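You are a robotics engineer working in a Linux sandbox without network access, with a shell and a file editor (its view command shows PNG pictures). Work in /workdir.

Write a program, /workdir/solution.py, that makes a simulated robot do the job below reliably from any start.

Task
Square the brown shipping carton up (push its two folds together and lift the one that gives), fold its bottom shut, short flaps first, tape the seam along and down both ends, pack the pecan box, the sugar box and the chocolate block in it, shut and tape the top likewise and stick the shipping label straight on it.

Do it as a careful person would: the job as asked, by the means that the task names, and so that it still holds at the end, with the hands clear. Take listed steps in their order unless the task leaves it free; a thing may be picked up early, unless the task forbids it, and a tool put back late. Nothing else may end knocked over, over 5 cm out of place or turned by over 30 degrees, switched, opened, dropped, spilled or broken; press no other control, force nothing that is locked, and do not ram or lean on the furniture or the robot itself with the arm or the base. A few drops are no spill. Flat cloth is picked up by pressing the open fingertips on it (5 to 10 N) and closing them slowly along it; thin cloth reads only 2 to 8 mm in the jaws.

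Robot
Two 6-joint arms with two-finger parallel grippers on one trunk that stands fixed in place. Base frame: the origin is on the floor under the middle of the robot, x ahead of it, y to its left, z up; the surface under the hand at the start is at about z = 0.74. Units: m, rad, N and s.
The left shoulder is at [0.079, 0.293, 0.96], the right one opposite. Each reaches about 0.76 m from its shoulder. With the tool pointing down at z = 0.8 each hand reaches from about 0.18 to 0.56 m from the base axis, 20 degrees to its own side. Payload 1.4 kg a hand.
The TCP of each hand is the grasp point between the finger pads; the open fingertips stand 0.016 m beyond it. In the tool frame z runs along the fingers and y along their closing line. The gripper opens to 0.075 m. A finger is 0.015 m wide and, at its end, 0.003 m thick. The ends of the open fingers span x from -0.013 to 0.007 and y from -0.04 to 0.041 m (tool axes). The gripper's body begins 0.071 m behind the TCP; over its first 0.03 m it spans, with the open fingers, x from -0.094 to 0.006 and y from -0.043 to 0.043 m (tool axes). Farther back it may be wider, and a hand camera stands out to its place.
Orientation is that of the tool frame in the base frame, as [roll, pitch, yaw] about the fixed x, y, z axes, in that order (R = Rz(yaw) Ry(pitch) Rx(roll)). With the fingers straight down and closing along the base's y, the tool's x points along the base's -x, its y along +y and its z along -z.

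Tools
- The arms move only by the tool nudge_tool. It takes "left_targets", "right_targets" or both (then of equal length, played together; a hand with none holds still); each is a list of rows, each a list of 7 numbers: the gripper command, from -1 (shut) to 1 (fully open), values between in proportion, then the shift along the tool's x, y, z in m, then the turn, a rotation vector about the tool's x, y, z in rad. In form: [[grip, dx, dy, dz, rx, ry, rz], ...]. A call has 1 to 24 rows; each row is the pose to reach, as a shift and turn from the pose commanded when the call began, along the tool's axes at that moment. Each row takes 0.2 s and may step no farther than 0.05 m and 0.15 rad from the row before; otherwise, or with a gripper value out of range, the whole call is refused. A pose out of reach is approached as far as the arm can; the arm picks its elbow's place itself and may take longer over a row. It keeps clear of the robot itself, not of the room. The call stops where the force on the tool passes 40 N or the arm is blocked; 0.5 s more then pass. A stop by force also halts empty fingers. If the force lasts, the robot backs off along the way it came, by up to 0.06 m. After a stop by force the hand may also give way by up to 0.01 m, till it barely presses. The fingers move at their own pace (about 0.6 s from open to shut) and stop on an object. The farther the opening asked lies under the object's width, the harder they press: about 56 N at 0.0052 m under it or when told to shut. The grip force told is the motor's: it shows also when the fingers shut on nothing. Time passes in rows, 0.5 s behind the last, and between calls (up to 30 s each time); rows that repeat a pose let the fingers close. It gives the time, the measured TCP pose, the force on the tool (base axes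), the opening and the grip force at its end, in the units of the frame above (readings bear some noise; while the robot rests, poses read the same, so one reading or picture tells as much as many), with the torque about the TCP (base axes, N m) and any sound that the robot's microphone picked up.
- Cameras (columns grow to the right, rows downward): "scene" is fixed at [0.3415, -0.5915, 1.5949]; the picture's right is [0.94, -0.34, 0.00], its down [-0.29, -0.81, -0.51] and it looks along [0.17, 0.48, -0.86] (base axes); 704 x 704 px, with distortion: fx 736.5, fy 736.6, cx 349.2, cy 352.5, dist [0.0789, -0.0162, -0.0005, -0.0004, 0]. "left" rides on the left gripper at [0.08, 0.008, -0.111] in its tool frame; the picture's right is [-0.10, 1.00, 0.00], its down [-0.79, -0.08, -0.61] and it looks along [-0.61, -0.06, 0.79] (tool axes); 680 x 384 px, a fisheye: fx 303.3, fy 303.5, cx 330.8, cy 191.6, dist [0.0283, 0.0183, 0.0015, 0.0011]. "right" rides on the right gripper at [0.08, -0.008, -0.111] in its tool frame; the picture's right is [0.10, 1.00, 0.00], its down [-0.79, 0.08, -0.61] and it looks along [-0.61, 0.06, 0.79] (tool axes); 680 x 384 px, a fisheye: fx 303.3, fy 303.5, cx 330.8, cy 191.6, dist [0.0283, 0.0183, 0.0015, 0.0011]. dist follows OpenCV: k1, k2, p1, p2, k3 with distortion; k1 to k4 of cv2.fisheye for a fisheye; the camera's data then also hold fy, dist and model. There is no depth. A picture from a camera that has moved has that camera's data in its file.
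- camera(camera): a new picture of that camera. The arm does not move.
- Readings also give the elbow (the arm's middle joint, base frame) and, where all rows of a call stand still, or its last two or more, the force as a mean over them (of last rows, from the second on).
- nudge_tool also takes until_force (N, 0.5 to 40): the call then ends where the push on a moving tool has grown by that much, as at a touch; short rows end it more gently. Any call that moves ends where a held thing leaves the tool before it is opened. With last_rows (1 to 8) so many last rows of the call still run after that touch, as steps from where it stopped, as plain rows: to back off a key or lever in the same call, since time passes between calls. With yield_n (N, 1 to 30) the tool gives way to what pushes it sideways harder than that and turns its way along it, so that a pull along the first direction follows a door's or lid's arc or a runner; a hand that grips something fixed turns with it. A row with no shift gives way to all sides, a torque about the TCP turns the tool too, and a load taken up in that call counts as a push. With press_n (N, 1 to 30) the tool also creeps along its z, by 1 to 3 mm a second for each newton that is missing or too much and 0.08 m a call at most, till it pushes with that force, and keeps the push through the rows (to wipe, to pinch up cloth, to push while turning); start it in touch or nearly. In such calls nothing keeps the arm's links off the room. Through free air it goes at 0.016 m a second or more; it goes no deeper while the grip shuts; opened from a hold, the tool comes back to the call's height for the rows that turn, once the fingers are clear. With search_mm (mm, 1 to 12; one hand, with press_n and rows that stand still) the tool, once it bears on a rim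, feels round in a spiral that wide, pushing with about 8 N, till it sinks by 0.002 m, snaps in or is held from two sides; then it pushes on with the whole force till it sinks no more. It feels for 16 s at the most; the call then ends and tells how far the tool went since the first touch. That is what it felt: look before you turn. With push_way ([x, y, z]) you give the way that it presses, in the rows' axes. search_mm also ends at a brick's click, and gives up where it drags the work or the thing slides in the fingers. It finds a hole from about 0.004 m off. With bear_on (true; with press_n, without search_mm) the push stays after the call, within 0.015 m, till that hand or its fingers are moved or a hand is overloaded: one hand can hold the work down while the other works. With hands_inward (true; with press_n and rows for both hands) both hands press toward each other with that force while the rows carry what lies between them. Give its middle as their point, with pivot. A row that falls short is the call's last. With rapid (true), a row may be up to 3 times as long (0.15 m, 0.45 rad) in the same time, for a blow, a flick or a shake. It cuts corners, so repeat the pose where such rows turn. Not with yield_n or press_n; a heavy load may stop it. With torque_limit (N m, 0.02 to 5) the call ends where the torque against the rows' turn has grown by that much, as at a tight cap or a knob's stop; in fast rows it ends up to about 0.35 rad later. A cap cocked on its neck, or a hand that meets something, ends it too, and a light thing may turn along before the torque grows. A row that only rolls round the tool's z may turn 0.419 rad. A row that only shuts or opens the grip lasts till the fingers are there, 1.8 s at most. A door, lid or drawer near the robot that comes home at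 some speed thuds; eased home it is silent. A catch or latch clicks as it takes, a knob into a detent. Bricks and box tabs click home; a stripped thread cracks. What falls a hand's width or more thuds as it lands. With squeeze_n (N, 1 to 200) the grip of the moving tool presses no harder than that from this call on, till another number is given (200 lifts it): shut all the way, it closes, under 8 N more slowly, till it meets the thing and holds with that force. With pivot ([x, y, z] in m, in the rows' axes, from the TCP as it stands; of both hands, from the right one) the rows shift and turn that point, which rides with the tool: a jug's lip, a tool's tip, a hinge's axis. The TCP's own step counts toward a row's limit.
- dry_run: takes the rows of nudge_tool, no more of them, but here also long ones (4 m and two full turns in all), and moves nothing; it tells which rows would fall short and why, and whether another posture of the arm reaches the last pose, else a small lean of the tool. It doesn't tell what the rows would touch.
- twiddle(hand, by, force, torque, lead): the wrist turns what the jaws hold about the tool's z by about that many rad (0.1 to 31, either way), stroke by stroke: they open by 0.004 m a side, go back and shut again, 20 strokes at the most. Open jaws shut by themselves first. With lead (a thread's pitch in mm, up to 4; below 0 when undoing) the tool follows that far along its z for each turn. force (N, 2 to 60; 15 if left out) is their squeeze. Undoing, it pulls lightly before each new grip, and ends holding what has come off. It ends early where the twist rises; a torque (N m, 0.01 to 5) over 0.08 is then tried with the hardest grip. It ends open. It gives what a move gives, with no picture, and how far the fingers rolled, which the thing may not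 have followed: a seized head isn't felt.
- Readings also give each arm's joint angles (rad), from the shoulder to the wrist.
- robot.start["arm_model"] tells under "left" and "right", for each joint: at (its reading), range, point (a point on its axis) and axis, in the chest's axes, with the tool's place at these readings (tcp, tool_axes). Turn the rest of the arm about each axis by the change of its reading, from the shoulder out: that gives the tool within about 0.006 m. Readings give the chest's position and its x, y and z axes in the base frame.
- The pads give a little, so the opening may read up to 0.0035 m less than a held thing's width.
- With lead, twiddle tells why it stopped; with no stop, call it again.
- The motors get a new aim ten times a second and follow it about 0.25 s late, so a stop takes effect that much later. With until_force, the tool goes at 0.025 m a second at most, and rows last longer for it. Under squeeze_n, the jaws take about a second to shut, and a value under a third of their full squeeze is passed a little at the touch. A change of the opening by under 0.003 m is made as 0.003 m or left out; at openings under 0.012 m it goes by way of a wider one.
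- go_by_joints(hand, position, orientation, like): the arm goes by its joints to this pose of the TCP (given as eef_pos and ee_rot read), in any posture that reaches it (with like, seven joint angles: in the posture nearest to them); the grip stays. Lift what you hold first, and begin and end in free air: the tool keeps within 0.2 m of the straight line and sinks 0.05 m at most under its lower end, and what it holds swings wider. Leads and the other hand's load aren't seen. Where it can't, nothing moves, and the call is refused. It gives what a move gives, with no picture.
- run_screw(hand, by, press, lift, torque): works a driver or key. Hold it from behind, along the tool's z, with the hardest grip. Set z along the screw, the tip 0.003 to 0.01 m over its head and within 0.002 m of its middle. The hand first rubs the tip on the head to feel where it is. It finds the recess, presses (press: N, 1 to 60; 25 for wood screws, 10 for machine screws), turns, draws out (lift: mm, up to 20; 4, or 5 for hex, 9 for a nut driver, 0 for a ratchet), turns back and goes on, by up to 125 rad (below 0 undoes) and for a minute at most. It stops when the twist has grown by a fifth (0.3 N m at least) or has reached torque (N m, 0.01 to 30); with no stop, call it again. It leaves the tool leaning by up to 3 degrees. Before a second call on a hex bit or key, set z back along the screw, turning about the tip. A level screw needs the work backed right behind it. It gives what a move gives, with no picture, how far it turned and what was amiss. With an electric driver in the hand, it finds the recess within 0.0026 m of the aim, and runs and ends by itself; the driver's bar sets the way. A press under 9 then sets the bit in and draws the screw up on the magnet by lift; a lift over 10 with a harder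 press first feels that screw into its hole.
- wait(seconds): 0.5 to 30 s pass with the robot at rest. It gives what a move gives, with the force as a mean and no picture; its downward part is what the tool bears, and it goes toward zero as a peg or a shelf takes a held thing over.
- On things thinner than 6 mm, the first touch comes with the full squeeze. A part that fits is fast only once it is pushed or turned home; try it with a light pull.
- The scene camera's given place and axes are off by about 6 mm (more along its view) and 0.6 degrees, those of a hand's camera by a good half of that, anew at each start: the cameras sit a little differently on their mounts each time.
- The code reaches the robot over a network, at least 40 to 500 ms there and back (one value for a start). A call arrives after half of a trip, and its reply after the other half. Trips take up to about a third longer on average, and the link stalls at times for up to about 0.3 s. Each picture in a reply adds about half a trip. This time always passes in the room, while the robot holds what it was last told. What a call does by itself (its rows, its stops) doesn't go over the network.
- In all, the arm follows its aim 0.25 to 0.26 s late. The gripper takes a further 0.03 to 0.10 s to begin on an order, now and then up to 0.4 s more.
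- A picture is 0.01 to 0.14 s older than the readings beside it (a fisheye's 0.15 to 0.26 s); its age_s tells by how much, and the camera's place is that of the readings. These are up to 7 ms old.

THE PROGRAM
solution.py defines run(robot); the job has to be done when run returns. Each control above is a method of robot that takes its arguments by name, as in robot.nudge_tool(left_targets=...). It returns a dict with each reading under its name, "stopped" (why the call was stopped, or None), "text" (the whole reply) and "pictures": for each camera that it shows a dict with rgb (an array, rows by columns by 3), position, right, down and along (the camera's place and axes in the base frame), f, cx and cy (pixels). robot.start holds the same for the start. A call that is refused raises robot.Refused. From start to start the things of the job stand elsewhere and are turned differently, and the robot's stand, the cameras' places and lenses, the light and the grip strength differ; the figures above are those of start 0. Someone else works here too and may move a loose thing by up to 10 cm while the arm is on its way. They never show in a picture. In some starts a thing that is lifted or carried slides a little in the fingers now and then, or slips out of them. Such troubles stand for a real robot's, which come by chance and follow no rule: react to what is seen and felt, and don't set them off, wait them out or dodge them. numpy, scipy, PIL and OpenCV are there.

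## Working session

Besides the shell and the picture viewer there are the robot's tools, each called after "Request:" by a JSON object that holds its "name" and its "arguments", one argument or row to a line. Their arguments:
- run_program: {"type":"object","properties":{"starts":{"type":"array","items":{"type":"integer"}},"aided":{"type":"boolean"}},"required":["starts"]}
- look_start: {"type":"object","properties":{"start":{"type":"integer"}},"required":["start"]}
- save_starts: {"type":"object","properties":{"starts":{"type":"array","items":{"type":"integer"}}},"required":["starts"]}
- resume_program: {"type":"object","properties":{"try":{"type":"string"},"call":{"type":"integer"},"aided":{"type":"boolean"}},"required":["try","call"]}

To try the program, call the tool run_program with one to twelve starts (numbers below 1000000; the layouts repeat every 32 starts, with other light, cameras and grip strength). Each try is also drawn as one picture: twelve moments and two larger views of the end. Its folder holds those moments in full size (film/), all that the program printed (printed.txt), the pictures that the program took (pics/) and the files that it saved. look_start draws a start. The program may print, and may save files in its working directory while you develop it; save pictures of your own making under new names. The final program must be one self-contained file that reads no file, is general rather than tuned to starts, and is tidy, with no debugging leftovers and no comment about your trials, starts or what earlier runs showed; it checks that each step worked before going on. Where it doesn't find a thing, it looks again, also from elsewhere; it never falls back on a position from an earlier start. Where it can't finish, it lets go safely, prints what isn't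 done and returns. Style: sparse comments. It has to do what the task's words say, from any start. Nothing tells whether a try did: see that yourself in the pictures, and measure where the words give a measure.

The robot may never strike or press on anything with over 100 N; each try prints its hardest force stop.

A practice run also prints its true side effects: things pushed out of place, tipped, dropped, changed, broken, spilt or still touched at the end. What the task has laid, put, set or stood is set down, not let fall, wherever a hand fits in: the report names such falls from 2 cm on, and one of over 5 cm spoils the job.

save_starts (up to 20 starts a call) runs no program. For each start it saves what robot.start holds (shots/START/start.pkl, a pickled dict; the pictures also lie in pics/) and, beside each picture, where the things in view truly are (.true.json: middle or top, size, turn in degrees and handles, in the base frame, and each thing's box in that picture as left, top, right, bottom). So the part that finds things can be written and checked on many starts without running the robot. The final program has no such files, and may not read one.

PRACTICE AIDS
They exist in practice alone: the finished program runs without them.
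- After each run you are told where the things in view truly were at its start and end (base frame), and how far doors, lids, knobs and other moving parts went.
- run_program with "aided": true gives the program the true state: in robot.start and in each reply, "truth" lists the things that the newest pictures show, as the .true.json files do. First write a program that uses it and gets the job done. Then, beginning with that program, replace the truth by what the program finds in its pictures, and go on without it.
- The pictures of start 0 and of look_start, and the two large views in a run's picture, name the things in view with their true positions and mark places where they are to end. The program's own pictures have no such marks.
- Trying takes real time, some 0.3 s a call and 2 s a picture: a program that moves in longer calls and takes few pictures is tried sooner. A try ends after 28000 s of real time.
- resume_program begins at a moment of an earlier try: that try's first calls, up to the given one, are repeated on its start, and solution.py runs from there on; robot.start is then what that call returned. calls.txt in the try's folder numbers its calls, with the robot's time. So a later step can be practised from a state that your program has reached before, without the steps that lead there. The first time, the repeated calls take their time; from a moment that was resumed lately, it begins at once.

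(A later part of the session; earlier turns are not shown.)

```bash
cd /workdir && for s in 0 2; do echo == $s; cut -c1-220 runs/090_start$s/printed.txt | head -150; done
```

```text
== 0
CK 0 call 0 time 0 real 0
#39 saw flat ca (545 -126 23) e(7 -9 -1) 0.91 0.0
#39 saw leaflet (736 -120 8) e 0.65 15.3
#39 saw label (600 230 33) e(7 -11 0) 0.92 3.8
#39 saw tape gu (549 -421 0) e 0.87 12.4
#39 saw pecan b (485 207 -82) e(9 -8 0) 0.93 5.3
#39 saw chocola (370 219 -29) e(9 -7 0) 0.85 3.1
#39 saw sugar b (346 -378 76) e(6 -8 0) 0.82 2.3
CK 1 call 39 time 52 real 113
#44 saw flat ca (545 -127 23) e(7 -10 -1) 0.93 2.9
#44 flat [ 0.545 -0.127 23.319] -> [ 0.42 -0.08 10.  ]
#51 saw flat ca (545 -127 24) e(6 -10 -1) 0.81 2.0
#59 saw flat ca (532 -68 12) e(102 9 -1) 0.20 2.7
#59 saw flat ca (437 -88 12) e(7 -11 -1) 0.96 3.2
#59 flat [ 0.437 -0.088 11.792] -> [ 0.437 -0.088 11.792]
solution.py:2056: RuntimeWarning: invalid value encountered in arccos
  tilt = deg(np.arccos(np.abs(K[2]).max()))
#65 saw k (437 -85 12) sk-87 [ 1  0 -2  0] 0.86 3.0 | c(429 -77 747) y12 th2 
#70 push (2, 8, 3) spare 6 c(423 -52 747) y10 th2  
#70     l(387 124 738) F[  3  -7 -12] r(471 -253 743) F[-1  4 -2]
#72 push (8, 22) spare -2 c(423 -51 754) y10 th7  
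#72     l(388 121 739) F[  6 -19 -12] r(468 -247 759) F[-4 17  0]
#74 push (33, 18) spare -1 c(421 -39 791) y10 th35  
#74     l(388 122 738) F[  5 -15 -12] r(464 -221 831) F[-2 13 -5]
stopped in row 6 (left hand): the arm was blocked (hand on something outside); the commanded pose is now the measured one
#78 handling:1002 square:1223 push_folds:1182 both:1134 move:2049 move:763
#90 saw k (446 -117 12) sk-8 [0 0 0 0] 0.23 3.2 | c(429 -71 756) y11 th8 
#90 saw k (438 -80 12) sk-27 [1 0 0 0] 0.25 2.8 | c(429 -71 756) y11 th8 
#90 saw k (440 -109 10) sk-67 [0 0 1 0] 0.37 3.6 | c(429 -71 756) y11 th8 
#90 saw k (437 -82 11) sk-80 [ 1  0 -2  0] 0.96 3.5 | c(429 -71 756) y11 th8 
square the carton up: the carton is not square
#90 work:1982 square:1233
#102 saw flat ca (437 -72 12) e(8 -2 1) 0.47 2.9
#102 saw flat ca (438 -72 12) e(9 -1 1) 0.47 2.9
#102 saw flat ca (443 -75 36) e(14 -4 24) 0.09 3.1
#102 saw flat ca (441 -75 -4) e(12 -5 -15) 0.10 3.3
#107 saw flat ca (436 -79 11) e(7 -9 0) 0.54 3.8
#107 saw flat ca (436 -79 11) e(7 -9 0) 0.54 3.8
#107 saw flat ca (436 -81 33) e(7 -10 21) 0.09 3.8
#107 saw flat ca (435 -83 -11) e(6 -13 -22) 0.08 3.5
#112 saw flat ca (438 -77 11) e(9 -6 0) 0.53 2.6
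#112 saw flat ca (438 -77 11) e(9 -6 0) 0.54 2.6
#112 saw flat ca (443 -77 37) e(14 -6 26) 0.07 2.4
#112 saw flat ca (448 -78 -12) e(19 -7 -23) 0.08 2.4
#118 saw flat ca (436 -78 11) e(7 -8 0) 0.50 3.9
#118 saw flat ca (436 -78 11) e(7 -8 0) 0.51 3.9
#118 saw flat ca (436 -79 32) e(7 -9 20) 0.07 3.6
#118 saw flat ca (442 -81 -14) e(13 -10 -26) 0.06 3.5
square the carton up: the flat carton is not to be seen
#118 work:1982 square:1209 drag_flat:1164 find:924
#130 saw flat ca (438 -74 12) e(9 -3 1) 0.46 3.0
#130 saw flat ca (438 -74 12) e(9 -3 1) 0.46 3.0
#130 saw flat ca (442 -76 33) e(13 -5 22) 0.08 3.1
#130 saw flat ca (443 -76 -4) e(14 -5 -15) 0.11 3.4
#135 saw flat ca (437 -80 11) e(8 -9 0) 0.55 3.8
#135 saw flat ca (437 -80 11) e(8 -9 0) 0.55 3.8
#135 saw flat ca (438 -79 36) e(9 -8 24) 0.09 3.7
#135 saw flat ca (437 -86 -9) e(8 -15 -21) 0.09 3.9
#140 saw flat ca (438 -77 11) e(9 -6 0) 0.53 2.7
#140 saw flat ca (438 -77 11) e(9 -6 0) 0.53 2.7
#140 saw flat ca (438 -79 38) e(9 -9 26) 0.06 2.5
#140 saw flat ca (440 -79 -6) e(11 -8 -18) 0.07 2.5
#145 saw flat ca (436 -78 11) e(7 -8 0) 0.51 3.9
#145 saw flat ca (436 -78 11) e(7 -8 0) 0.51 3.9
#145 saw flat ca (436 -79 30) e(7 -8 18) 0.09 3.6
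#145 saw flat ca (436 -83 -11) e(7 -12 -23) 0.06 3.5
square the carton up: the flat carton is not to be seen
#145 work:1982 square:1209 drag_flat:1164 find:924
#157 saw flat ca (438 -74 12) e(9 -3 1) 0.46 3.0
#157 saw flat ca (438 -74 12) e(9 -3 1) 0.46 3.0
#157 saw flat ca (445 -76 32) e(16 -5 20) 0.08 3.6
#157 saw flat ca (444 -76 -6) e(15 -5 -17) 0.09 3.4
#162 saw flat ca (437 -79 11) e(8 -9 0) 0.55 3.8
#162 saw flat ca (437 -79 11) e(8 -9 0) 0.55 3.8
#162 saw flat ca (437 -81 26) e(8 -10 14) 0.13 3.6
#162 saw flat ca (435 -83 -11) e(6 -12 -23) 0.07 3.5
#167 saw flat ca (438 -77 11) e(9 -6 0) 0.54 2.7
#167 saw flat ca (438 -77 11) e(9 -6 0) 0.54 2.7
#167 saw flat ca (438 -78 39) e(9 -7 28) 0.05 2.5
#167 saw flat ca (442 -79 -5) e(13 -8 -16) 0.09 2.5
#172 saw flat ca (436 -78 11) e(7 -7 0) 0.50 3.9
#172 saw flat ca (436 -78 11) e(7 -7 0) 0.50 3.9
#172 saw flat ca (437 -81 31) e(8 -10 20) 0.08 3.6
#172 saw flat ca (435 -86 -13) e(6 -15 -24) 0.06 3.5
square the carton up: the flat carton is not to be seen
#172 work:1982 square:1209 drag_flat:1164 find:924
Not done: square the carton up; stand it bottom up; fold the bottom's short flaps; shut and tape the bottom; turn the carton over; pack the pecan box; pack the sugar box; pack the chocolate block; fold the top's short fl
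                                                                                                                                                                                                                            
[0]
[1]
FAIL handling: stopped in row 6 (left hand): the arm was blocked (hand on something outside); the commanded pose is now the measured one
FAIL square the carton up: the carton is not square
FAIL square the carton up: the flat carton is not to be seen
FAIL square the carton up: the flat carton is not to be seen
FAIL square the carton up: the flat carton is not to be seen
calls 179 time 231 real 446
== 2
CK 0 call 0 time 0 real 0
#39 saw flat ca (355 62 -34) e 0.90 0.0
#39 saw leaflet (612 71 8) e 0.68 18.0
#39 saw label (467 347 4) e(-11 0 1) 0.87 3.1
#39 saw tape gu (552 -267 12) e(-3 4 0) 0.89 15.9
#39 saw pecan b (369 392 71) e(-10 -4 0) 0.90 2.7
#39 saw chocola (264 349 82) e(-9 -2 1) 0.82 1.6
#39 saw sugar b (306 -250 70) e(-6 0 1) 0.80 2.9
CK 1 call 39 time 55 real 121
#44 saw flat ca (354 62 -34) e(-9 -1 1) 0.93 4.4
#44 flat [  0.354   0.062 -34.056] -> [ 0.36  0.02 10.  ]
#51 saw flat ca (354 62 -35) e(-9 -1 0) 0.92 2.4
#59 saw flat ca (345 55 -39) e(-11 29 -47) 0.07 3.9
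#59 saw flat ca (346 27 9) e(-10 1 0) 0.93 4.1
#59 flat [0.346 0.027 8.73 ] -> [ 0.36  0.02 10.  ]
#64 saw flat ca (348 26 9) e(-8 0 0) 0.93 2.4
#72 saw flat ca (356 21 10) e(-9 -1 0) 0.95 4.0
#72 flat [0.356 0.021 9.542] -> [0.356 0.021 9.542]
solution.py:2056: RuntimeWarning: invalid value encountered in arccos
  tilt = deg(np.arccos(np.abs(K[2]).max()))
#78 saw k (358 20 9) sk-88 [ 1  0 -1  1] 0.83 3.9 | c(365 23 747) y9 th2 
#83 push (2, 8, 3) spare 7 c(362 46 747) y8 th2  
#83     l(318 232 739) F[  3  -7 -13] r(385 -150 745) F[-1  4 -1]
#85 push (8, 22) spare -1 c(363 47 756) y8 th8  
#85     l(318 228 740) F[  5 -20 -12] r(386 -143 764) F[-3 16  0]
#87 push (33, 18) spare 0 c(362 61 792) y9 th36  
#87     l(318 230 740) F[  5 -16 -13] r(384 -116 834) F[-2 12 -4]
#92 push (22, 19) spare -8 c(364 48 773) y9 th21  
#92     l(320 224 741) F[  5 -19  -8] r(382 -131 794) F[-3 15 -3]
#94 push (30, 18) spare -8 c(371 37 787) y10 th32  
#94     l(324 207 743) F[  3 -18   1] r(392 -137 819) F[-3 15 -5]
#96 push (38, 16) spare -9 c(375 32 798) y12 th41  
#96     l(326 194 746) F[  2 -16   3] r(397 -136 839) F[-3 12 -6]
#98 push (46, 15) spare -13 c(378 27 809) y12 th52  
#98     l(331 181 748) F[  2 -15   1] r(399 -130 860) F[-2 11 -7]
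#100 push (55, 13) spare -18 c(383 18 820) y12 th65 tilt2  
#100     l(337 158 750) F[  2 -13   0] r(404 -127 878) F[-2  8 -8]
#102 push (65, 11.5) spare -93 c(385 -3 843) y7 th107 tilt10  
#102     l(358 95 779) F[ 2 -5 -1] r(383 -109 878) F[-1  2 -3]
a fingertip has slid off its fold
#102 handling:1002 square:1223 push_folds:1186
#114 saw k (359 25 7) sk-8 [ 1 -1  1  0] 0.56 5.0 | c(374 -14 802) y6 th46 
#114 saw k (365 -16 7) sk-42 [1 0 1 1] 0.92 3.8 | c(374 -14 802) y6 th46 
#114 saw k (365 -16 7) sk-42 [1 0 1 1] 0.92 3.8 | c(374 -14 802) y6 th46 
#114 saw k (365 -16 7) sk-42 [1 0 1 1] 0.92 3.8 | c(374 -14 802) y6 th46 
square the carton up: the carton is not square
#114 work:1982 square:1233
#126 saw k (367 -16 7) sk-42 [ 1  0 -1  1] 0.87 2.2 | c(374 -14 802) y6 th46 
#130 push (55, 13) spare -18 c(380 -9 812) y8 th58  
#130     l(353 134 755) F[  3 -14  -5] r(394 -160 872) F[-1  9 -8]
#132 push (65, 11.5) spare -89 c(386 -36 823) y4 th99  
#132     l(372 71 781) F[ 2 -6 -3] r(384 -140 879) F[ 0  3 -5]
a fingertip has slid off its fold
#132 handling:1002 square:1223 push_folds:1186
#144 saw k (367 -3 3) sk-6 [ 1 -2  2  3] 0.44 3.4 | c(378 -45 802) y3 th46 
#144 saw k (370 -46 3) sk-42 [1 0 0 1] 0.89 4.0 | c(378 -45 802) y3 th46 
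#144 saw k (370 -46 3) sk-42 [1 0 0 1] 0.89 3.9 | c(378 -45 802) y3 th46 
#144 saw k (370 -46 4) sk-42 [ 1 -1  0  1] 0.91 3.9 | c(378 -45 802) y3 th46 
square the carton up: the carton is not square
#144 work:1982 square:1233
#156 saw k (370 -47 3) sk-42 [ 1  0 -1  1] 0.83 2.3 | c(378 -45 802) y3 th46 
#160 push (55, 13) spare -80 c(389 -51 824) y2 th91  
#160     l(377 67 771) F[ 1 -7  1] r(383 -170 870) F[ 0  5 -7]
a fingertip has slid off its fold
#160 handling:1002 square:1223 push_folds:1186
#172 saw k (376 -25 2) sk3 [ 0 -1  1  4] 0.41 3.6 | c(385 -53 802) y1 th46 
#172 saw k (377 -55 2) sk-42 [ 1 -1  1  0] 0.88 4.0 | c(385 -53 802) y1 th46 
#172 saw k (378 -55 2) sk-42 [ 1 -2 -1  0] 0.89 3.7 | c(385 -53 802) y1 th46 
#172 saw k (377 -55 2) sk-42 [ 1 -1  1  0] 0.88 3.9 | c(385 -53 802) y1 th46 
square the carton up: the carton is not square
#172 work:1982 square:1233
#184 saw k (378 -55 2) sk-42 [1 0 2 0] 0.86 2.4 | c(385 -53 802) y1 th46 
#188 push (55, 13) spare -26 c(393 -49 815) y4 th62  
#188     l(381 90 758) F[  2 -13  -3] r(395 -198 875) F[ 1  8 -9]
#190 push (65, 11.5) spare -90 c(393 -77 825) y-1 th99  
#190     l(391 30 783) F[ 0 -5 -1] r(378 -184 872) F[ 0  3 -2]
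a fingertip has slid off its fold
#190 handling:1002 square:1223 push_folds:1186
#202 saw k (377 -36 -2) sk-6 [ 1 -4 -1  2] 0.40 3.5 | c(383 -78 802) y-1 th46 
#202 saw k (376 -80 -1) sk-42 [ 1 -1  1  1] 0.91 4.3 | c(383 -78 802) y-1 th46 
#202 saw k (376 -80 -1) sk-42 [ 1 -1  1  1] 0.90 4.3 | c(383 -78 802) y-1 th46 
#202 saw k (376 -80 -1) sk-42 [ 1 -1  1  1] 0.90 4.3 | c(383 -78 802) y-1 th46 
square the carton up: the carton is not square
#202 work:1982 square:1233
Not done: square the carton up; stand it bottom up; fold the bottom's short flaps; shut and tape the bottom; turn the carton over; pack the pecan box; pack the sugar box; pack the chocolate block; fold the top's short fl
                                                                                                                                                                                                                            
[0]
[1]
FAIL handling: a fingertip has slid off its fold
FAIL square the carton up: the carton is not square
FAIL handling: a fingertip has slid off its fold
FAIL square the carton up: the carton is not square
FAIL handling: a fingertip has slid off its fold
FAIL square the carton up: the carton is not square
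FAIL handling: a fingertip has slid off its fold
FAIL square the carton up: the carton is not square
calls 209 time 289 real 519
```

```bash
cd /workdir && sed -n 1218,1226p solution.py; sed -n 70,82p runs/090_start0/calls.txt | cut -c1-330; for s in 1 9 10; do grep -n -A12 "push (33" runs/090_start$s/printed.txt | cut -c1-200 | head -8; done
```

```text
            else:
                self.approach(*((h, squeeze(h, place, angle, 0, 0.02, 0.06), 0) for h in SIDE))
                self.both(squeeze, (place, angle, 0, 0.02, 0.018))
            self.both(squeeze, (place, angle, 0, 0.012), (place, angle, 3), (place, angle, 10), step=0.008)
            for step in SQUEEZE:
                if step[0] > angle and self.push_folds(squeeze, place, step) > 0.035:
                    raise Trouble('the folds do not give')
            self.go('right', overbend(place, 105, 10))
            self.withdraw('left', 0.1)
70 110.0 s camera
71 111.9 s nudge_tool
72 112.0 s camera
73 114.1 s nudge_tool
74 114.3 s camera
75 117.4 s nudge_tool
76 118.4 s nudge_tool
77 122.2 s nudge_tool
78 124.6 s nudge_tool
79 125.4 s nudge_tool
80 126.3 s nudge_tool
81 127.1 s nudge_tool
82 128.5 s nudge_tool
21:#74 push (33, 18) spare -1 c(394 -20 792) y7 th36  
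22-#74     l(348 150 739) F[  4 -15 -12] r(413 -196 831) F[-3 12 -5]
23-stopped in row 5 (left hand): the arm was blocked (hand on something outside); the commanded pose is now the measured one
24-#78 handling:1002 square:1223 push_folds:1182 both:1134 move:2049 move:763
25-#90 saw k (400 -119 8) sk-4 [0 1 0 0] 0.41 4.2 | c(400 -48 757) y8 th9 
26-#90 saw k (402 -129 8) sk-11 [0 2 0 0] 0.38 3.9 | c(400 -48 757) y8 th9 
27-#90 saw k (391 -61 8) sk-74 [0 0 0 0] 0.60 3.9 | c(400 -48 757) y8 th9 
28-#90 saw k (390 -51 8) sk-80 [-2  1  2 -1] 0.98 4.2 | c(400 -48 757) y8 th9 
20:#74 push (33, 18) spare 0 c(406 -40 791) y19 th36  
21-#74     l(349 123 743) F[  9 -17 -18] r(475 -207 830) F[-5 12 -4]
22-stopped in row 6 (left hand): the arm was blocked (hand on something outside); the commanded pose is now the measured one
23-#78 handling:1002 square:1223 push_folds:1182 both:1134 move:2049 move:763
24-#90 saw k (394 4 19) sk-11 [0 0 3 0] 0.23 3.0 | c(410 -53 757) y18 th9 
25-#90 saw k (409 -37 18) sk-39 [ 0 -1  2 -1] 0.31 2.7 | c(410 -53 757) y18 th9 
26-#90 saw k (435 -91 21) sk-48 [ 0 -1  0  0] 0.22 3.4 | c(410 -53 757) y18 th9 
27-#90 saw k (415 -52 19) sk-80 [-1  1  2 -2] 0.96 3.2 | c(410 -53 757) y18 th9 
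22:#74 push (33, 18) spare -2 c(421 -4 793) y5 th37  
23-#74     l(379 175 737) F[  3 -13  -9] r(443 -168 833) F[-2 13 -5]
24-stopped in row 5 (left hand): the arm was blocked (hand on something outside); the commanded pose is now the measured one
25-#78 handling:1002 square:1223 push_folds:1182 both:1134 move:2049 move:763
26-#90 saw k (423 -68 6) sk6 [0 2 3 0] 0.48 3.9 | c(425 -29 757) y4 th9 
27-#90 saw k (430 -111 7) sk-24 [0 3 1 0] 0.43 3.5 | c(425 -29 757) y4 th9 
28-#90 saw k (426 -84 6) sk-51 [0 0 1 0] 0.44 3.4 | c(425 -29 757) y4 th9 
29-#90 saw k (418 -18 6) sk-80 [-1  1  2 -1] 0.96 3.8 | c(425 -29 757) y4 th9 
```

```bash
cd /workdir && cat src/d_body.py && cat src/e_look.py
```

```text
# ---------------------------------------------------------------- moving

EMPTY = np.zeros((0, 4))
FRICTION = vec(0.3, 0.5, 0.5, 0.06, 0.04, 0.04)
JOINT_REACH = vec(0.45, 0.45, 0.35, 0.25, 0.2, 0.1)


class Slipped(Trouble):
    """What a hand held has left it."""


def margin(h, poses):
    return min(ik(h, *pose)[1] for pose in poses)


def choose(options, cost, worth, enough):
    """The option of the most worth less cost; worth counts up to enough."""
    best, most = None, -np.inf
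    for option in sorted(options, key=cost):
        if enough - cost(option) <= most:
            break
        if (value := min(enough, worth(option)) - cost(option)) > most:
            best, most = option, value
    choose.most = most  # DEV
    return best


def find_way(q0, q1, room, want):
    """Joint angles by which to pass from q0 to q1 so that room(q) stays over want, or over what the ends have."""
    ends = [(q, room(q) - 0.003) for q in (q0, q1)]

    def span(a, b):
        return norm((a - b) * JOINT_REACH)

    def free(a, b):
        n = int(span(a, b) / 0.015) + 1
        between = (a + (b - a) * i / n for i in sorted(range(1, n + 1), key=lambda i: -(i & -i)))
        return all(room(q) > min(want, *(gap + 0.15 * span(q, end) for end, gap in ends)) for q in between)

    if free(q0, q1):
        return [q1]
    rng, trees = np.random.default_rng(0), [[[q0]], [[q1]]]
    for turn in range(1500):
        this, that = trees[turn % 2], trees[1 - turn % 2]
        aim = np.clip(q0 + (q1 - q0) * rng.random() + rng.normal(size=6) * 0.45, LOW + 0.15, HIGH - 0.15)
        branch = min(this, key=lambda way: span(way[-1], aim))
        q = branch[-1] + (aim - branch[-1]) * min(1, rng.choice([0.04, 0.15]) / span(branch[-1], aim))
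        if q[2] < 0.45 or not free(branch[-1], q):
            continue
        this.append(branch + [q])
        rest = min(that, key=lambda way: span(way[-1], q))
        if free(q, rest[-1]):
            way, short, i = (this[-1] + rest[::-1])[::1 - 2 * (turn % 2)], [], 0
            while i < len(way) - 1:
                i = next(j for j in range(len(way) - 1, i, -1) if j == i + 1 or free(way[i], way[j]))
                short.append(way[i])
            return short
    return None


class Body:
    """Moves the arms in true poses, round what is known to be in the way."""

    def __init__(self, robot):
        self.robot, self.rig, self.reply, self.heard = robot, Rig(), robot.start, ''
        self.sent = {h: self.read(h) for h in SIDE}
        self.opening = {h: self.width(h) for h in SIDE}
        self.load = dict.fromkeys(SIDE, EMPTY)
        self.world = {'table': [box([0.77, 0, TABLE - 0.05], [1.2, 2, 0.1])]}

    def read(self, h):
        return vec(*self.reply[h + '_eef_pos']), Rotation.from_euler('xyz', self.reply[h + '_ee_rot']).as_matrix()

    def pose(self, h):
        return fk(h, self.rig.joints(h, self.read(h)))

    def aim(self, h):
        return fk(h, self.rig.joints(h, self.sent[h]))

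    def tip(self, h, at=TIP):
        p, R = self.pose(h)
        return p + R @ at

    def width(self, h):
        return self.reply[h + '_width']

    def push(self, h, point, *known):
        """The force that the arm exerts at this point, from how far its joints trail their aim."""
        q = ik(h, *self.read(h))[0]
        spare = (ik(h, *self.sent[h])[0] - q) * STIFFNESS - sum(torques(h, q, *load) for load in known)
        return np.linalg.lstsq(np.column_stack([torques(h, q, point, e) / FRICTION for e in np.eye(3)]), spare / FRICTION, rcond=None)[0]

    def wait(self, seconds):
        self.reply = self.robot.wait(seconds=seconds)

    def rows(self, ways, step, turn):
        """The poses of both hands in steps, as the robot has to read them."""
        rows, at = {h: [] for h in ways}, {h: self.aim(h) for h in ways}
        for i in range(max(map(len, ways.values()))):
            to = {h: way[min(i, len(way) - 1)] for h, way in ways.items()}
            spin = {h: logr(to[h][1] @ at[h][1].T) for h in ways}
            n = int(max(max(norm(to[h][0] - at[h][0]) / step, norm(spin[h]) / turn) for h in ways) - 1e-6) + 1
            for h, (p, R) in at.items():
                poses = [(p + (to[h][0] - p) * t, rotv(spin[h] * t) @ R) for t in np.arange(1, n + 1) / n]
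                if margin(h, poses) < -0.12:
                    raise Trouble(f'the {h} hand cannot reach {to[h][0].round(2)}')
                rows[h] += [self.rig.reading(h, pose) for pose in poses]
            at = to
        return rows

    def move(self, ways, step=0.015, turn=0.1, opening=None, **options):
        """Takes each hand through its list of poses; the jaws go to their new opening along the way."""
        rows, before = self.rows(ways, step, turn), dict(self.opening)
        total = max(map(len, rows.values()))
        for part in np.array_split(np.arange(total), -(-total // 24)):
            targets = {}
            for h in ways:
                (p, R), widths = self.sent[h], np.linspace(before[h], (opening or before).get(h, before[h]), total + 1)[1:]
                targets[h + '_targets'] = [vec(np.clip(widths[i] / 0.0375 - 1, -1, 1), *R.T @ (rows[h][i][0] - p),
                                               *logr(R.T @ rows[h][i][1])).tolist() for i in part]
                self.opening[h] = widths[part[-1]]
            self.reply = self.robot.nudge_tool(**targets, **options)
            self.heard += str(self.reply.get('heard') or '')
            self.sent.update({h: rows[h][part[-1]] for h in ways})
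            why = self.reply['stopped'] or next((text for key, text in self.reply.items() if 'out of reach' in key), None)
            if why:
                idle = {h: [self.aim(h)] for h in SIDE if h not in ways and self.reply['stopped']}
                self.sent = {h: self.read(h) if h in ways or h in idle else self.sent[h] for h in SIDE}
                if any(norm(self.aim(h)[0] - way[0][0]) > 0.01 for h, way in idle.items()):
                    self.move({**{h: [self.aim(h)] for h in ways}, **idle})
                if 'left the tool' in str(why):
                    self.load = dict.fromkeys(SIDE, EMPTY)
                    raise Slipped(why)
                raise Trouble(why)

    def go(self, h, *poses, opening=None, **options):
        self.move({h: poses}, opening=None if opening is None else {h: opening}, **options)

    def jaws(self, h, opening, **options):
        self.go(h, self.aim(h), opening=opening, **options)

    def settle(self, h, pose):
        """Goes to a pose through free air, and makes up for most of what the joints' friction leaves."""
        self.go(h, pose)
        p, R = self.pose(h)
        self.go(h, (pose[0] + 0.7 * np.clip(pose[0] - p, -0.008, 0.008), pose[1]))

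    def shape(self, h, width=None):
        return np.vstack([hand_balls(self.width(h) if width is None else width), self.load[h]])

    def boxes(self, *but):
        return [b for name, boxes in self.world.items() if name not in but for b in boxes]

    def room(self, h, but=(), width=None, alone=False):
        """A function of the joint angles: how far this arm stays from everything else."""
        hand, boxes, o = self.shape(h, width), self.boxes(*but), OTHER[h]
        other = arm_balls(o, ik(o, *self.pose(o))[0], self.shape(o))

        def gap(q):
            B = arm_balls(h, q, hand)
            return min((distance(boxes, B[:, :3]) - B[:, 3]).min(), 1 if alone else apart(B, other),
                       (distance(TRUNK, B[:len(hand), :3]) - B[:len(hand), 3]).min())
        return gap

    def ease(self, h, poses, but=(), width=None):
        """One figure, in m, for how well poses keep off things and off the joints' limits."""
        solved = [ik(h, *pose) for pose in poses]
        least = 0.1 * (min(m for _, m in solved) - 0.03)
        if least < 0:
            return least - 0.05
        room = self.room(h, but, width, alone=True)
        return min(least, *(room(q) for q, _ in solved))

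    def travel(self, h, pose, opening=None):
        """Takes a hand to a pose by a free way."""
        if opening is not None and abs(opening - self.opening[h]) > 0.003:
            self.jaws(h, opening)
        q0, (q1, spare), room = ik(h, *self.aim(h))[0], ik(h, *pose), self.room(h)
        if norm((q1 - q0) * JOINT_REACH) < 0.002:
            return
        way = spare > 0 and (find_way(q0, q1, room, 0.03) or find_way(q0, q1, room, 0.01))
        if not way:
            raise Trouble(f'the {h} hand has no free way to {pose[0].round(2)}')
        poses = [self.aim(h)]
        for a, b in zip([q0] + way, way):
            fine = [fk(h, q) for q in np.linspace(a, b, int(np.abs(b - a).max() / 0.01) + 2)]
            for this, (p, R) in zip(fine, fine[1:]):
                if norm(p - poses[-1][0]) > 0.04 or norm(logr(R @ poses[-1][1].T)) > 0.135:
                    poses.append(this)
            poses.append(fine[-1])
        self.go(h, *poses[1:], step=0.045, turn=0.14)
        if norm(self.pose(h)[0] - pose[0]) > (0.04 if len(self.load[h]) else 0.016):
            self.sent[h] = self.read(h)
            self.go(h, pose)
            if norm(self.pose(h)[0] - pose[0]) > 0.04:
                raise Trouble(f'the {h} hand does not get to {pose[0].round(2)}')

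    def withdraw(self, h, by=0.05, opening=None):
        """Lets off the push and backs the hand away along its fingers."""
        if opening is not None:
            self.go(h, self.pose(h))
            self.jaws(h, opening)
        pose = self.pose(h)
        self.go(h, next((back(pose, d) for d in (by, by / 2) if margin(h, [back(pose, d)]) > 0), pose), step=0.02)

    def let_go(self):
        """Lets off all push at once, opens the jaws if they hold something, and backs both hands away."""
        with suppress(Trouble):
            self.move({h: [self.pose(h)] for h in SIDE})
        for h in SIDE:
            with suppress(Trouble):
                self.load[h] = EMPTY
                self.withdraw(h, 0.06, max(self.opening[h], self.width(h) + 0.015) if self.width(h) > 0.001 else 0)

# ---------------------------------------------------------------- looking

EYE = vec(0.08, 0, -0.111)
WHERE = {'flat carton': ((0.45, 0, 0), (0.2, 0.22, 60)), 'leaflet': ((0.72, 0, 0), (0.2, 0.3, 35)),
         'label': ((0.57, 0.3, 0), (0.22, 0.25, 60)), 'tape gun': ((0.5, -0.3, 0), (0.25, 0.32, 180)),
         'pecan box': ((0.43, 0.2, 0), (0.27, 0.38, 100)), 'chocolate block': ((0.43, 0.2, 0), (0.27, 0.38, 100)),
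         'sugar box': ((0.43, -0.2, 0), (0.27, 0.38, 100))}
SIDES = (65, 35), (25, 45), (95, 30), (0, 60)
ROUND_TRIP = (70, 35, 0.5, 0), (70, 35, 0.42, -50), (20, 50, 0.34, -50), (20, 50, 0.34, 0), (45, 35, 0.42, 50), (70, 50, 0.34, 50)


def around(h, target, bearing, rise, far, spin=0):
    """The pose in which the hand's camera has the target in the free half of its picture."""
    d = Rz(-SIDE[h] * bearing) @ Ry(rise) @ X
    R = frame(d, -Z) @ Rz(SIDE[h] * spin) @ Ry(25.6)
    return target - far * d - R @ EYE, R


class Looker(Body):
    """Finds the things with the cameras."""

    def __init__(self, robot):
        super().__init__(robot)
        self.places, self.carton, self.views = {}, None, []

    def shoot(self, name):
        picture = self.robot.camera(camera=name)['pictures'][name]
        return View(name, picture, {h: self.read(h) for h in SIDE}, {h: hand_balls(self.width(h)) for h in SIDE}, self.rig)

    def vantage(self, h, target, far, side):
        """A pose within reach that shows the target, as nearly as may be from this (bearing, rise)."""
        want = vec(*side, far * 300)
        options = itertools.product(range(-45, 121, 15), (20, 35, 45, 60, 75), far * vec(0.7, 0.85, 1, 1.2) * 300)
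        room = self.room(h)
        for bearing, rise, reach in sorted(options, key=lambda option: norm((option - want) * (0.6, 1, 1))):
            pose = around(h, target, bearing, rise, reach / 300)
            q, spare = ik(h, *pose)
            if spare > 0.15 and room(q) > 0.04:
                return pose
        raise Trouble(f'the {h} hand has no place to look from')

    def watch(self, target, hands=SIDE, far=0.45, attempt=0):
        for h in sorted(hands, key=lambda h: -SIDE[h] * self.pose(h)[0][1], reverse=True):
            self.travel(h, self.vantage(h, target, far, SIDES[attempt % 4]))
        self.views = [self.shoot(name) for name in ('scene', *hands)]
        return self.views

    def note(self, name, place):
        self.places[name], self.world[name] = place, stood(KINDS[name].solid, place)

    def match(self, name, views, guess):
        """The thing's place if the views show it near the guess."""
        place, share, length = fit(views, on_table(KINDS[name].edges), guess, vec(0.02, 0.02, 12), self.boxes(name, 'table', 'unknown'),
                                   (16, 10, 6, 4, 3), 0.008)
        self.log_match(name, guess, place, share, length)  # DEV
        if share > {'leaflet': 0.4, 'tape gun': 0.5}.get(name, 0.6) and share * length > 0.12:
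            self.note(name, place)
            return place
        return None

    def seek(self, name, views):
        if name in self.places and (place := self.match(name, views, self.places[name])) is not None:
            return place
        guess = search(views, KINDS[name].patches, *WHERE[name])
        return next((p for turn in (0, 30, -30) if (p := self.match(name, views, guess + turn * Z)) is not None), None)

    def still_there(self, name, *cameras):
        place = self.places[name]
        seen = self.match(name, [self.shoot(camera) for camera in cameras], place)
        return seen is not None and norm((seen - place) * (1, 1, 0.001)) < 0.02

    def find(self, name, hands, views=()):
        """Looks for a thing, from ever other places, and gives (x, y, yaw)."""
        for attempt in range(-bool(views), 4):
            if attempt >= 0:
                about = self.places[name] if name in self.places and attempt < 2 else WHERE[name][0]
                views = self.watch(vec(*about[:2], TABLE + 0.03), hands, 0.45 if len(hands) > 1 else 0.36, attempt)
            place = self.seek(name, views)
            if place is not None:
                return place
        raise Trouble(f'the {name} is not to be seen')

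    def calibrate(self):
        """Looks at the flat carton from many postures, and learns from that what the readings are off by."""
        self.world['unknown'] = [box([0.5, 0, TABLE], [0.5, 1.1, 0.16]), box([0.75, 0, 0.87], [0.2, 0.7, 0.27])]
        middle, kind = vec(0.44, 0, TABLE + 0.02), KINDS['flat carton']
        for h in SIDE:
            self.travel(h, around(h, middle, *ROUND_TRIP[0]), 0.075)
        for _ in range(3):
            views = [self.shoot(name) for name in ('scene', *SIDE)]
            for h, s in SIDE.items():
                low = [(vec(x, s * y, z), Rz(-s * yaw) @ Ry(-pitch) @ DOWN)
                       for x, y, z, yaw, pitch in ((0.42, 0.15, 0.88, 0, 20), (0.45, 0.05, 0.89, 75, 15), (0.38, 0.1, 0.9, 30, 45))]
                for pose in [around(h, middle, *view) for view in ROUND_TRIP[1:]] + low:
                    self.travel(h, pose)
                    views.append(self.shoot(h))
                self.travel(h, around(h, middle, *ROUND_TRIP[0]))
            guess = search(views[:3], kind.patches, *WHERE['flat carton'])
            place, share, _ = fit(views, on_table(kind.edges), guess, vec(0.05, 0.05, 10), reach=(40, 30, 20, 12, 6, 4, 3), rig=self.rig)
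            self.log_match('flat carton', guess, place, share, 0)  # DEV
            if share > 0.75:
                self.note('flat carton', place)
                for name in list(WHERE)[1:]:
                    self.find(name, ['left' if WHERE[name][0][1] > 0 else 'right'], views)
                del self.world['unknown']
                return
            self.rig.error[:] = 0
        raise Trouble('the flat carton is not to be seen')

    def expect(self, k):
        self.carton, self.world['carton'] = k, k.plates()

    def match_carton(self, views, k, skew=3.0, flaps=4.0, spread=(0.13, 0.13, 35)):
        """The carton that the views show near k, and the share of its outline that they bear out."""
        guess = k.place
        if spread:
            guess = search(views, {'card': k.put(vec(0, 0, 0)).plates()}, guess, spread, 500)

        def shaped(v):
            return k._replace(skew=v[3], upper=tuple(v[4:8])).put(v[:3])

        def shape(v):
            return {'warm': shaped(v)._replace(lower=tuple(v[8:])).plates()}

        doubt = np.r_[0.02, 0.02, 10, skew, np.broadcast_to(flaps, 4), [0.1 if angle else 4 for angle in k.lower]]
        values, share, length = fit(views, shape, np.r_[guess, k.skew, k.upper, k.lower], doubt, self.boxes('carton', 'table'), (20, 12, 8, 5, 3))
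        self.log_carton(guess, shaped(values), share, length)  # DEV
        return shaped(values), share * min(1, length / 0.3)

    def see_carton(self, *expected, enough=0.75, **doubts):
        """Looks at the carton, which is in one of these states."""
        for attempt in range(3):
            views, fits = self.watch(self.carton.c, attempt=attempt), []
            for k in expected:
                fits.append(self.match_carton(views, k, **doubts))
                if fits[-1][1] > enough:
                    break
            k, share = max(fits, key=lambda found: found[1])
            if share > 0.55:
                return self.expect(k)
        raise Trouble('the carton is not as expected')

    def approach(self, *stops):
        """Takes hands to the carton, each to (hand, pose, opening), and makes sure that it has not been moved meanwhile."""
        for stop in stops:
            self.travel(*stop)
        k, views = self.carton, [self.shoot(name) for name in ('scene', *SIDE)]
        seen, share = self.match_carton(views, k, spread=None)
        if share < 0.7:
            seen, share = self.match_carton(views, k)
        if share > 0.6 and norm((seen.place - k.place) * (1, 1, 0.002)) > 0.022:
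            self.expect(seen)
            raise Trouble('the carton has been moved')

    @contextmanager
    def handling(self, *outcomes, **doubts):
        """Looks afterwards which of these states the carton is in, whether or not the handling went through."""
        try:
            yield
            self.expect(outcomes[0])
        except Trouble as trouble:
            print(trouble)
            self.failed('handling', trouble)  # DEV
            self.let_go()
            self.world['carton'] = self.world['carton'] + outcomes[0].plates()
            doubts['enough'] = 1
        self.see_carton(*outcomes, **doubts)
```

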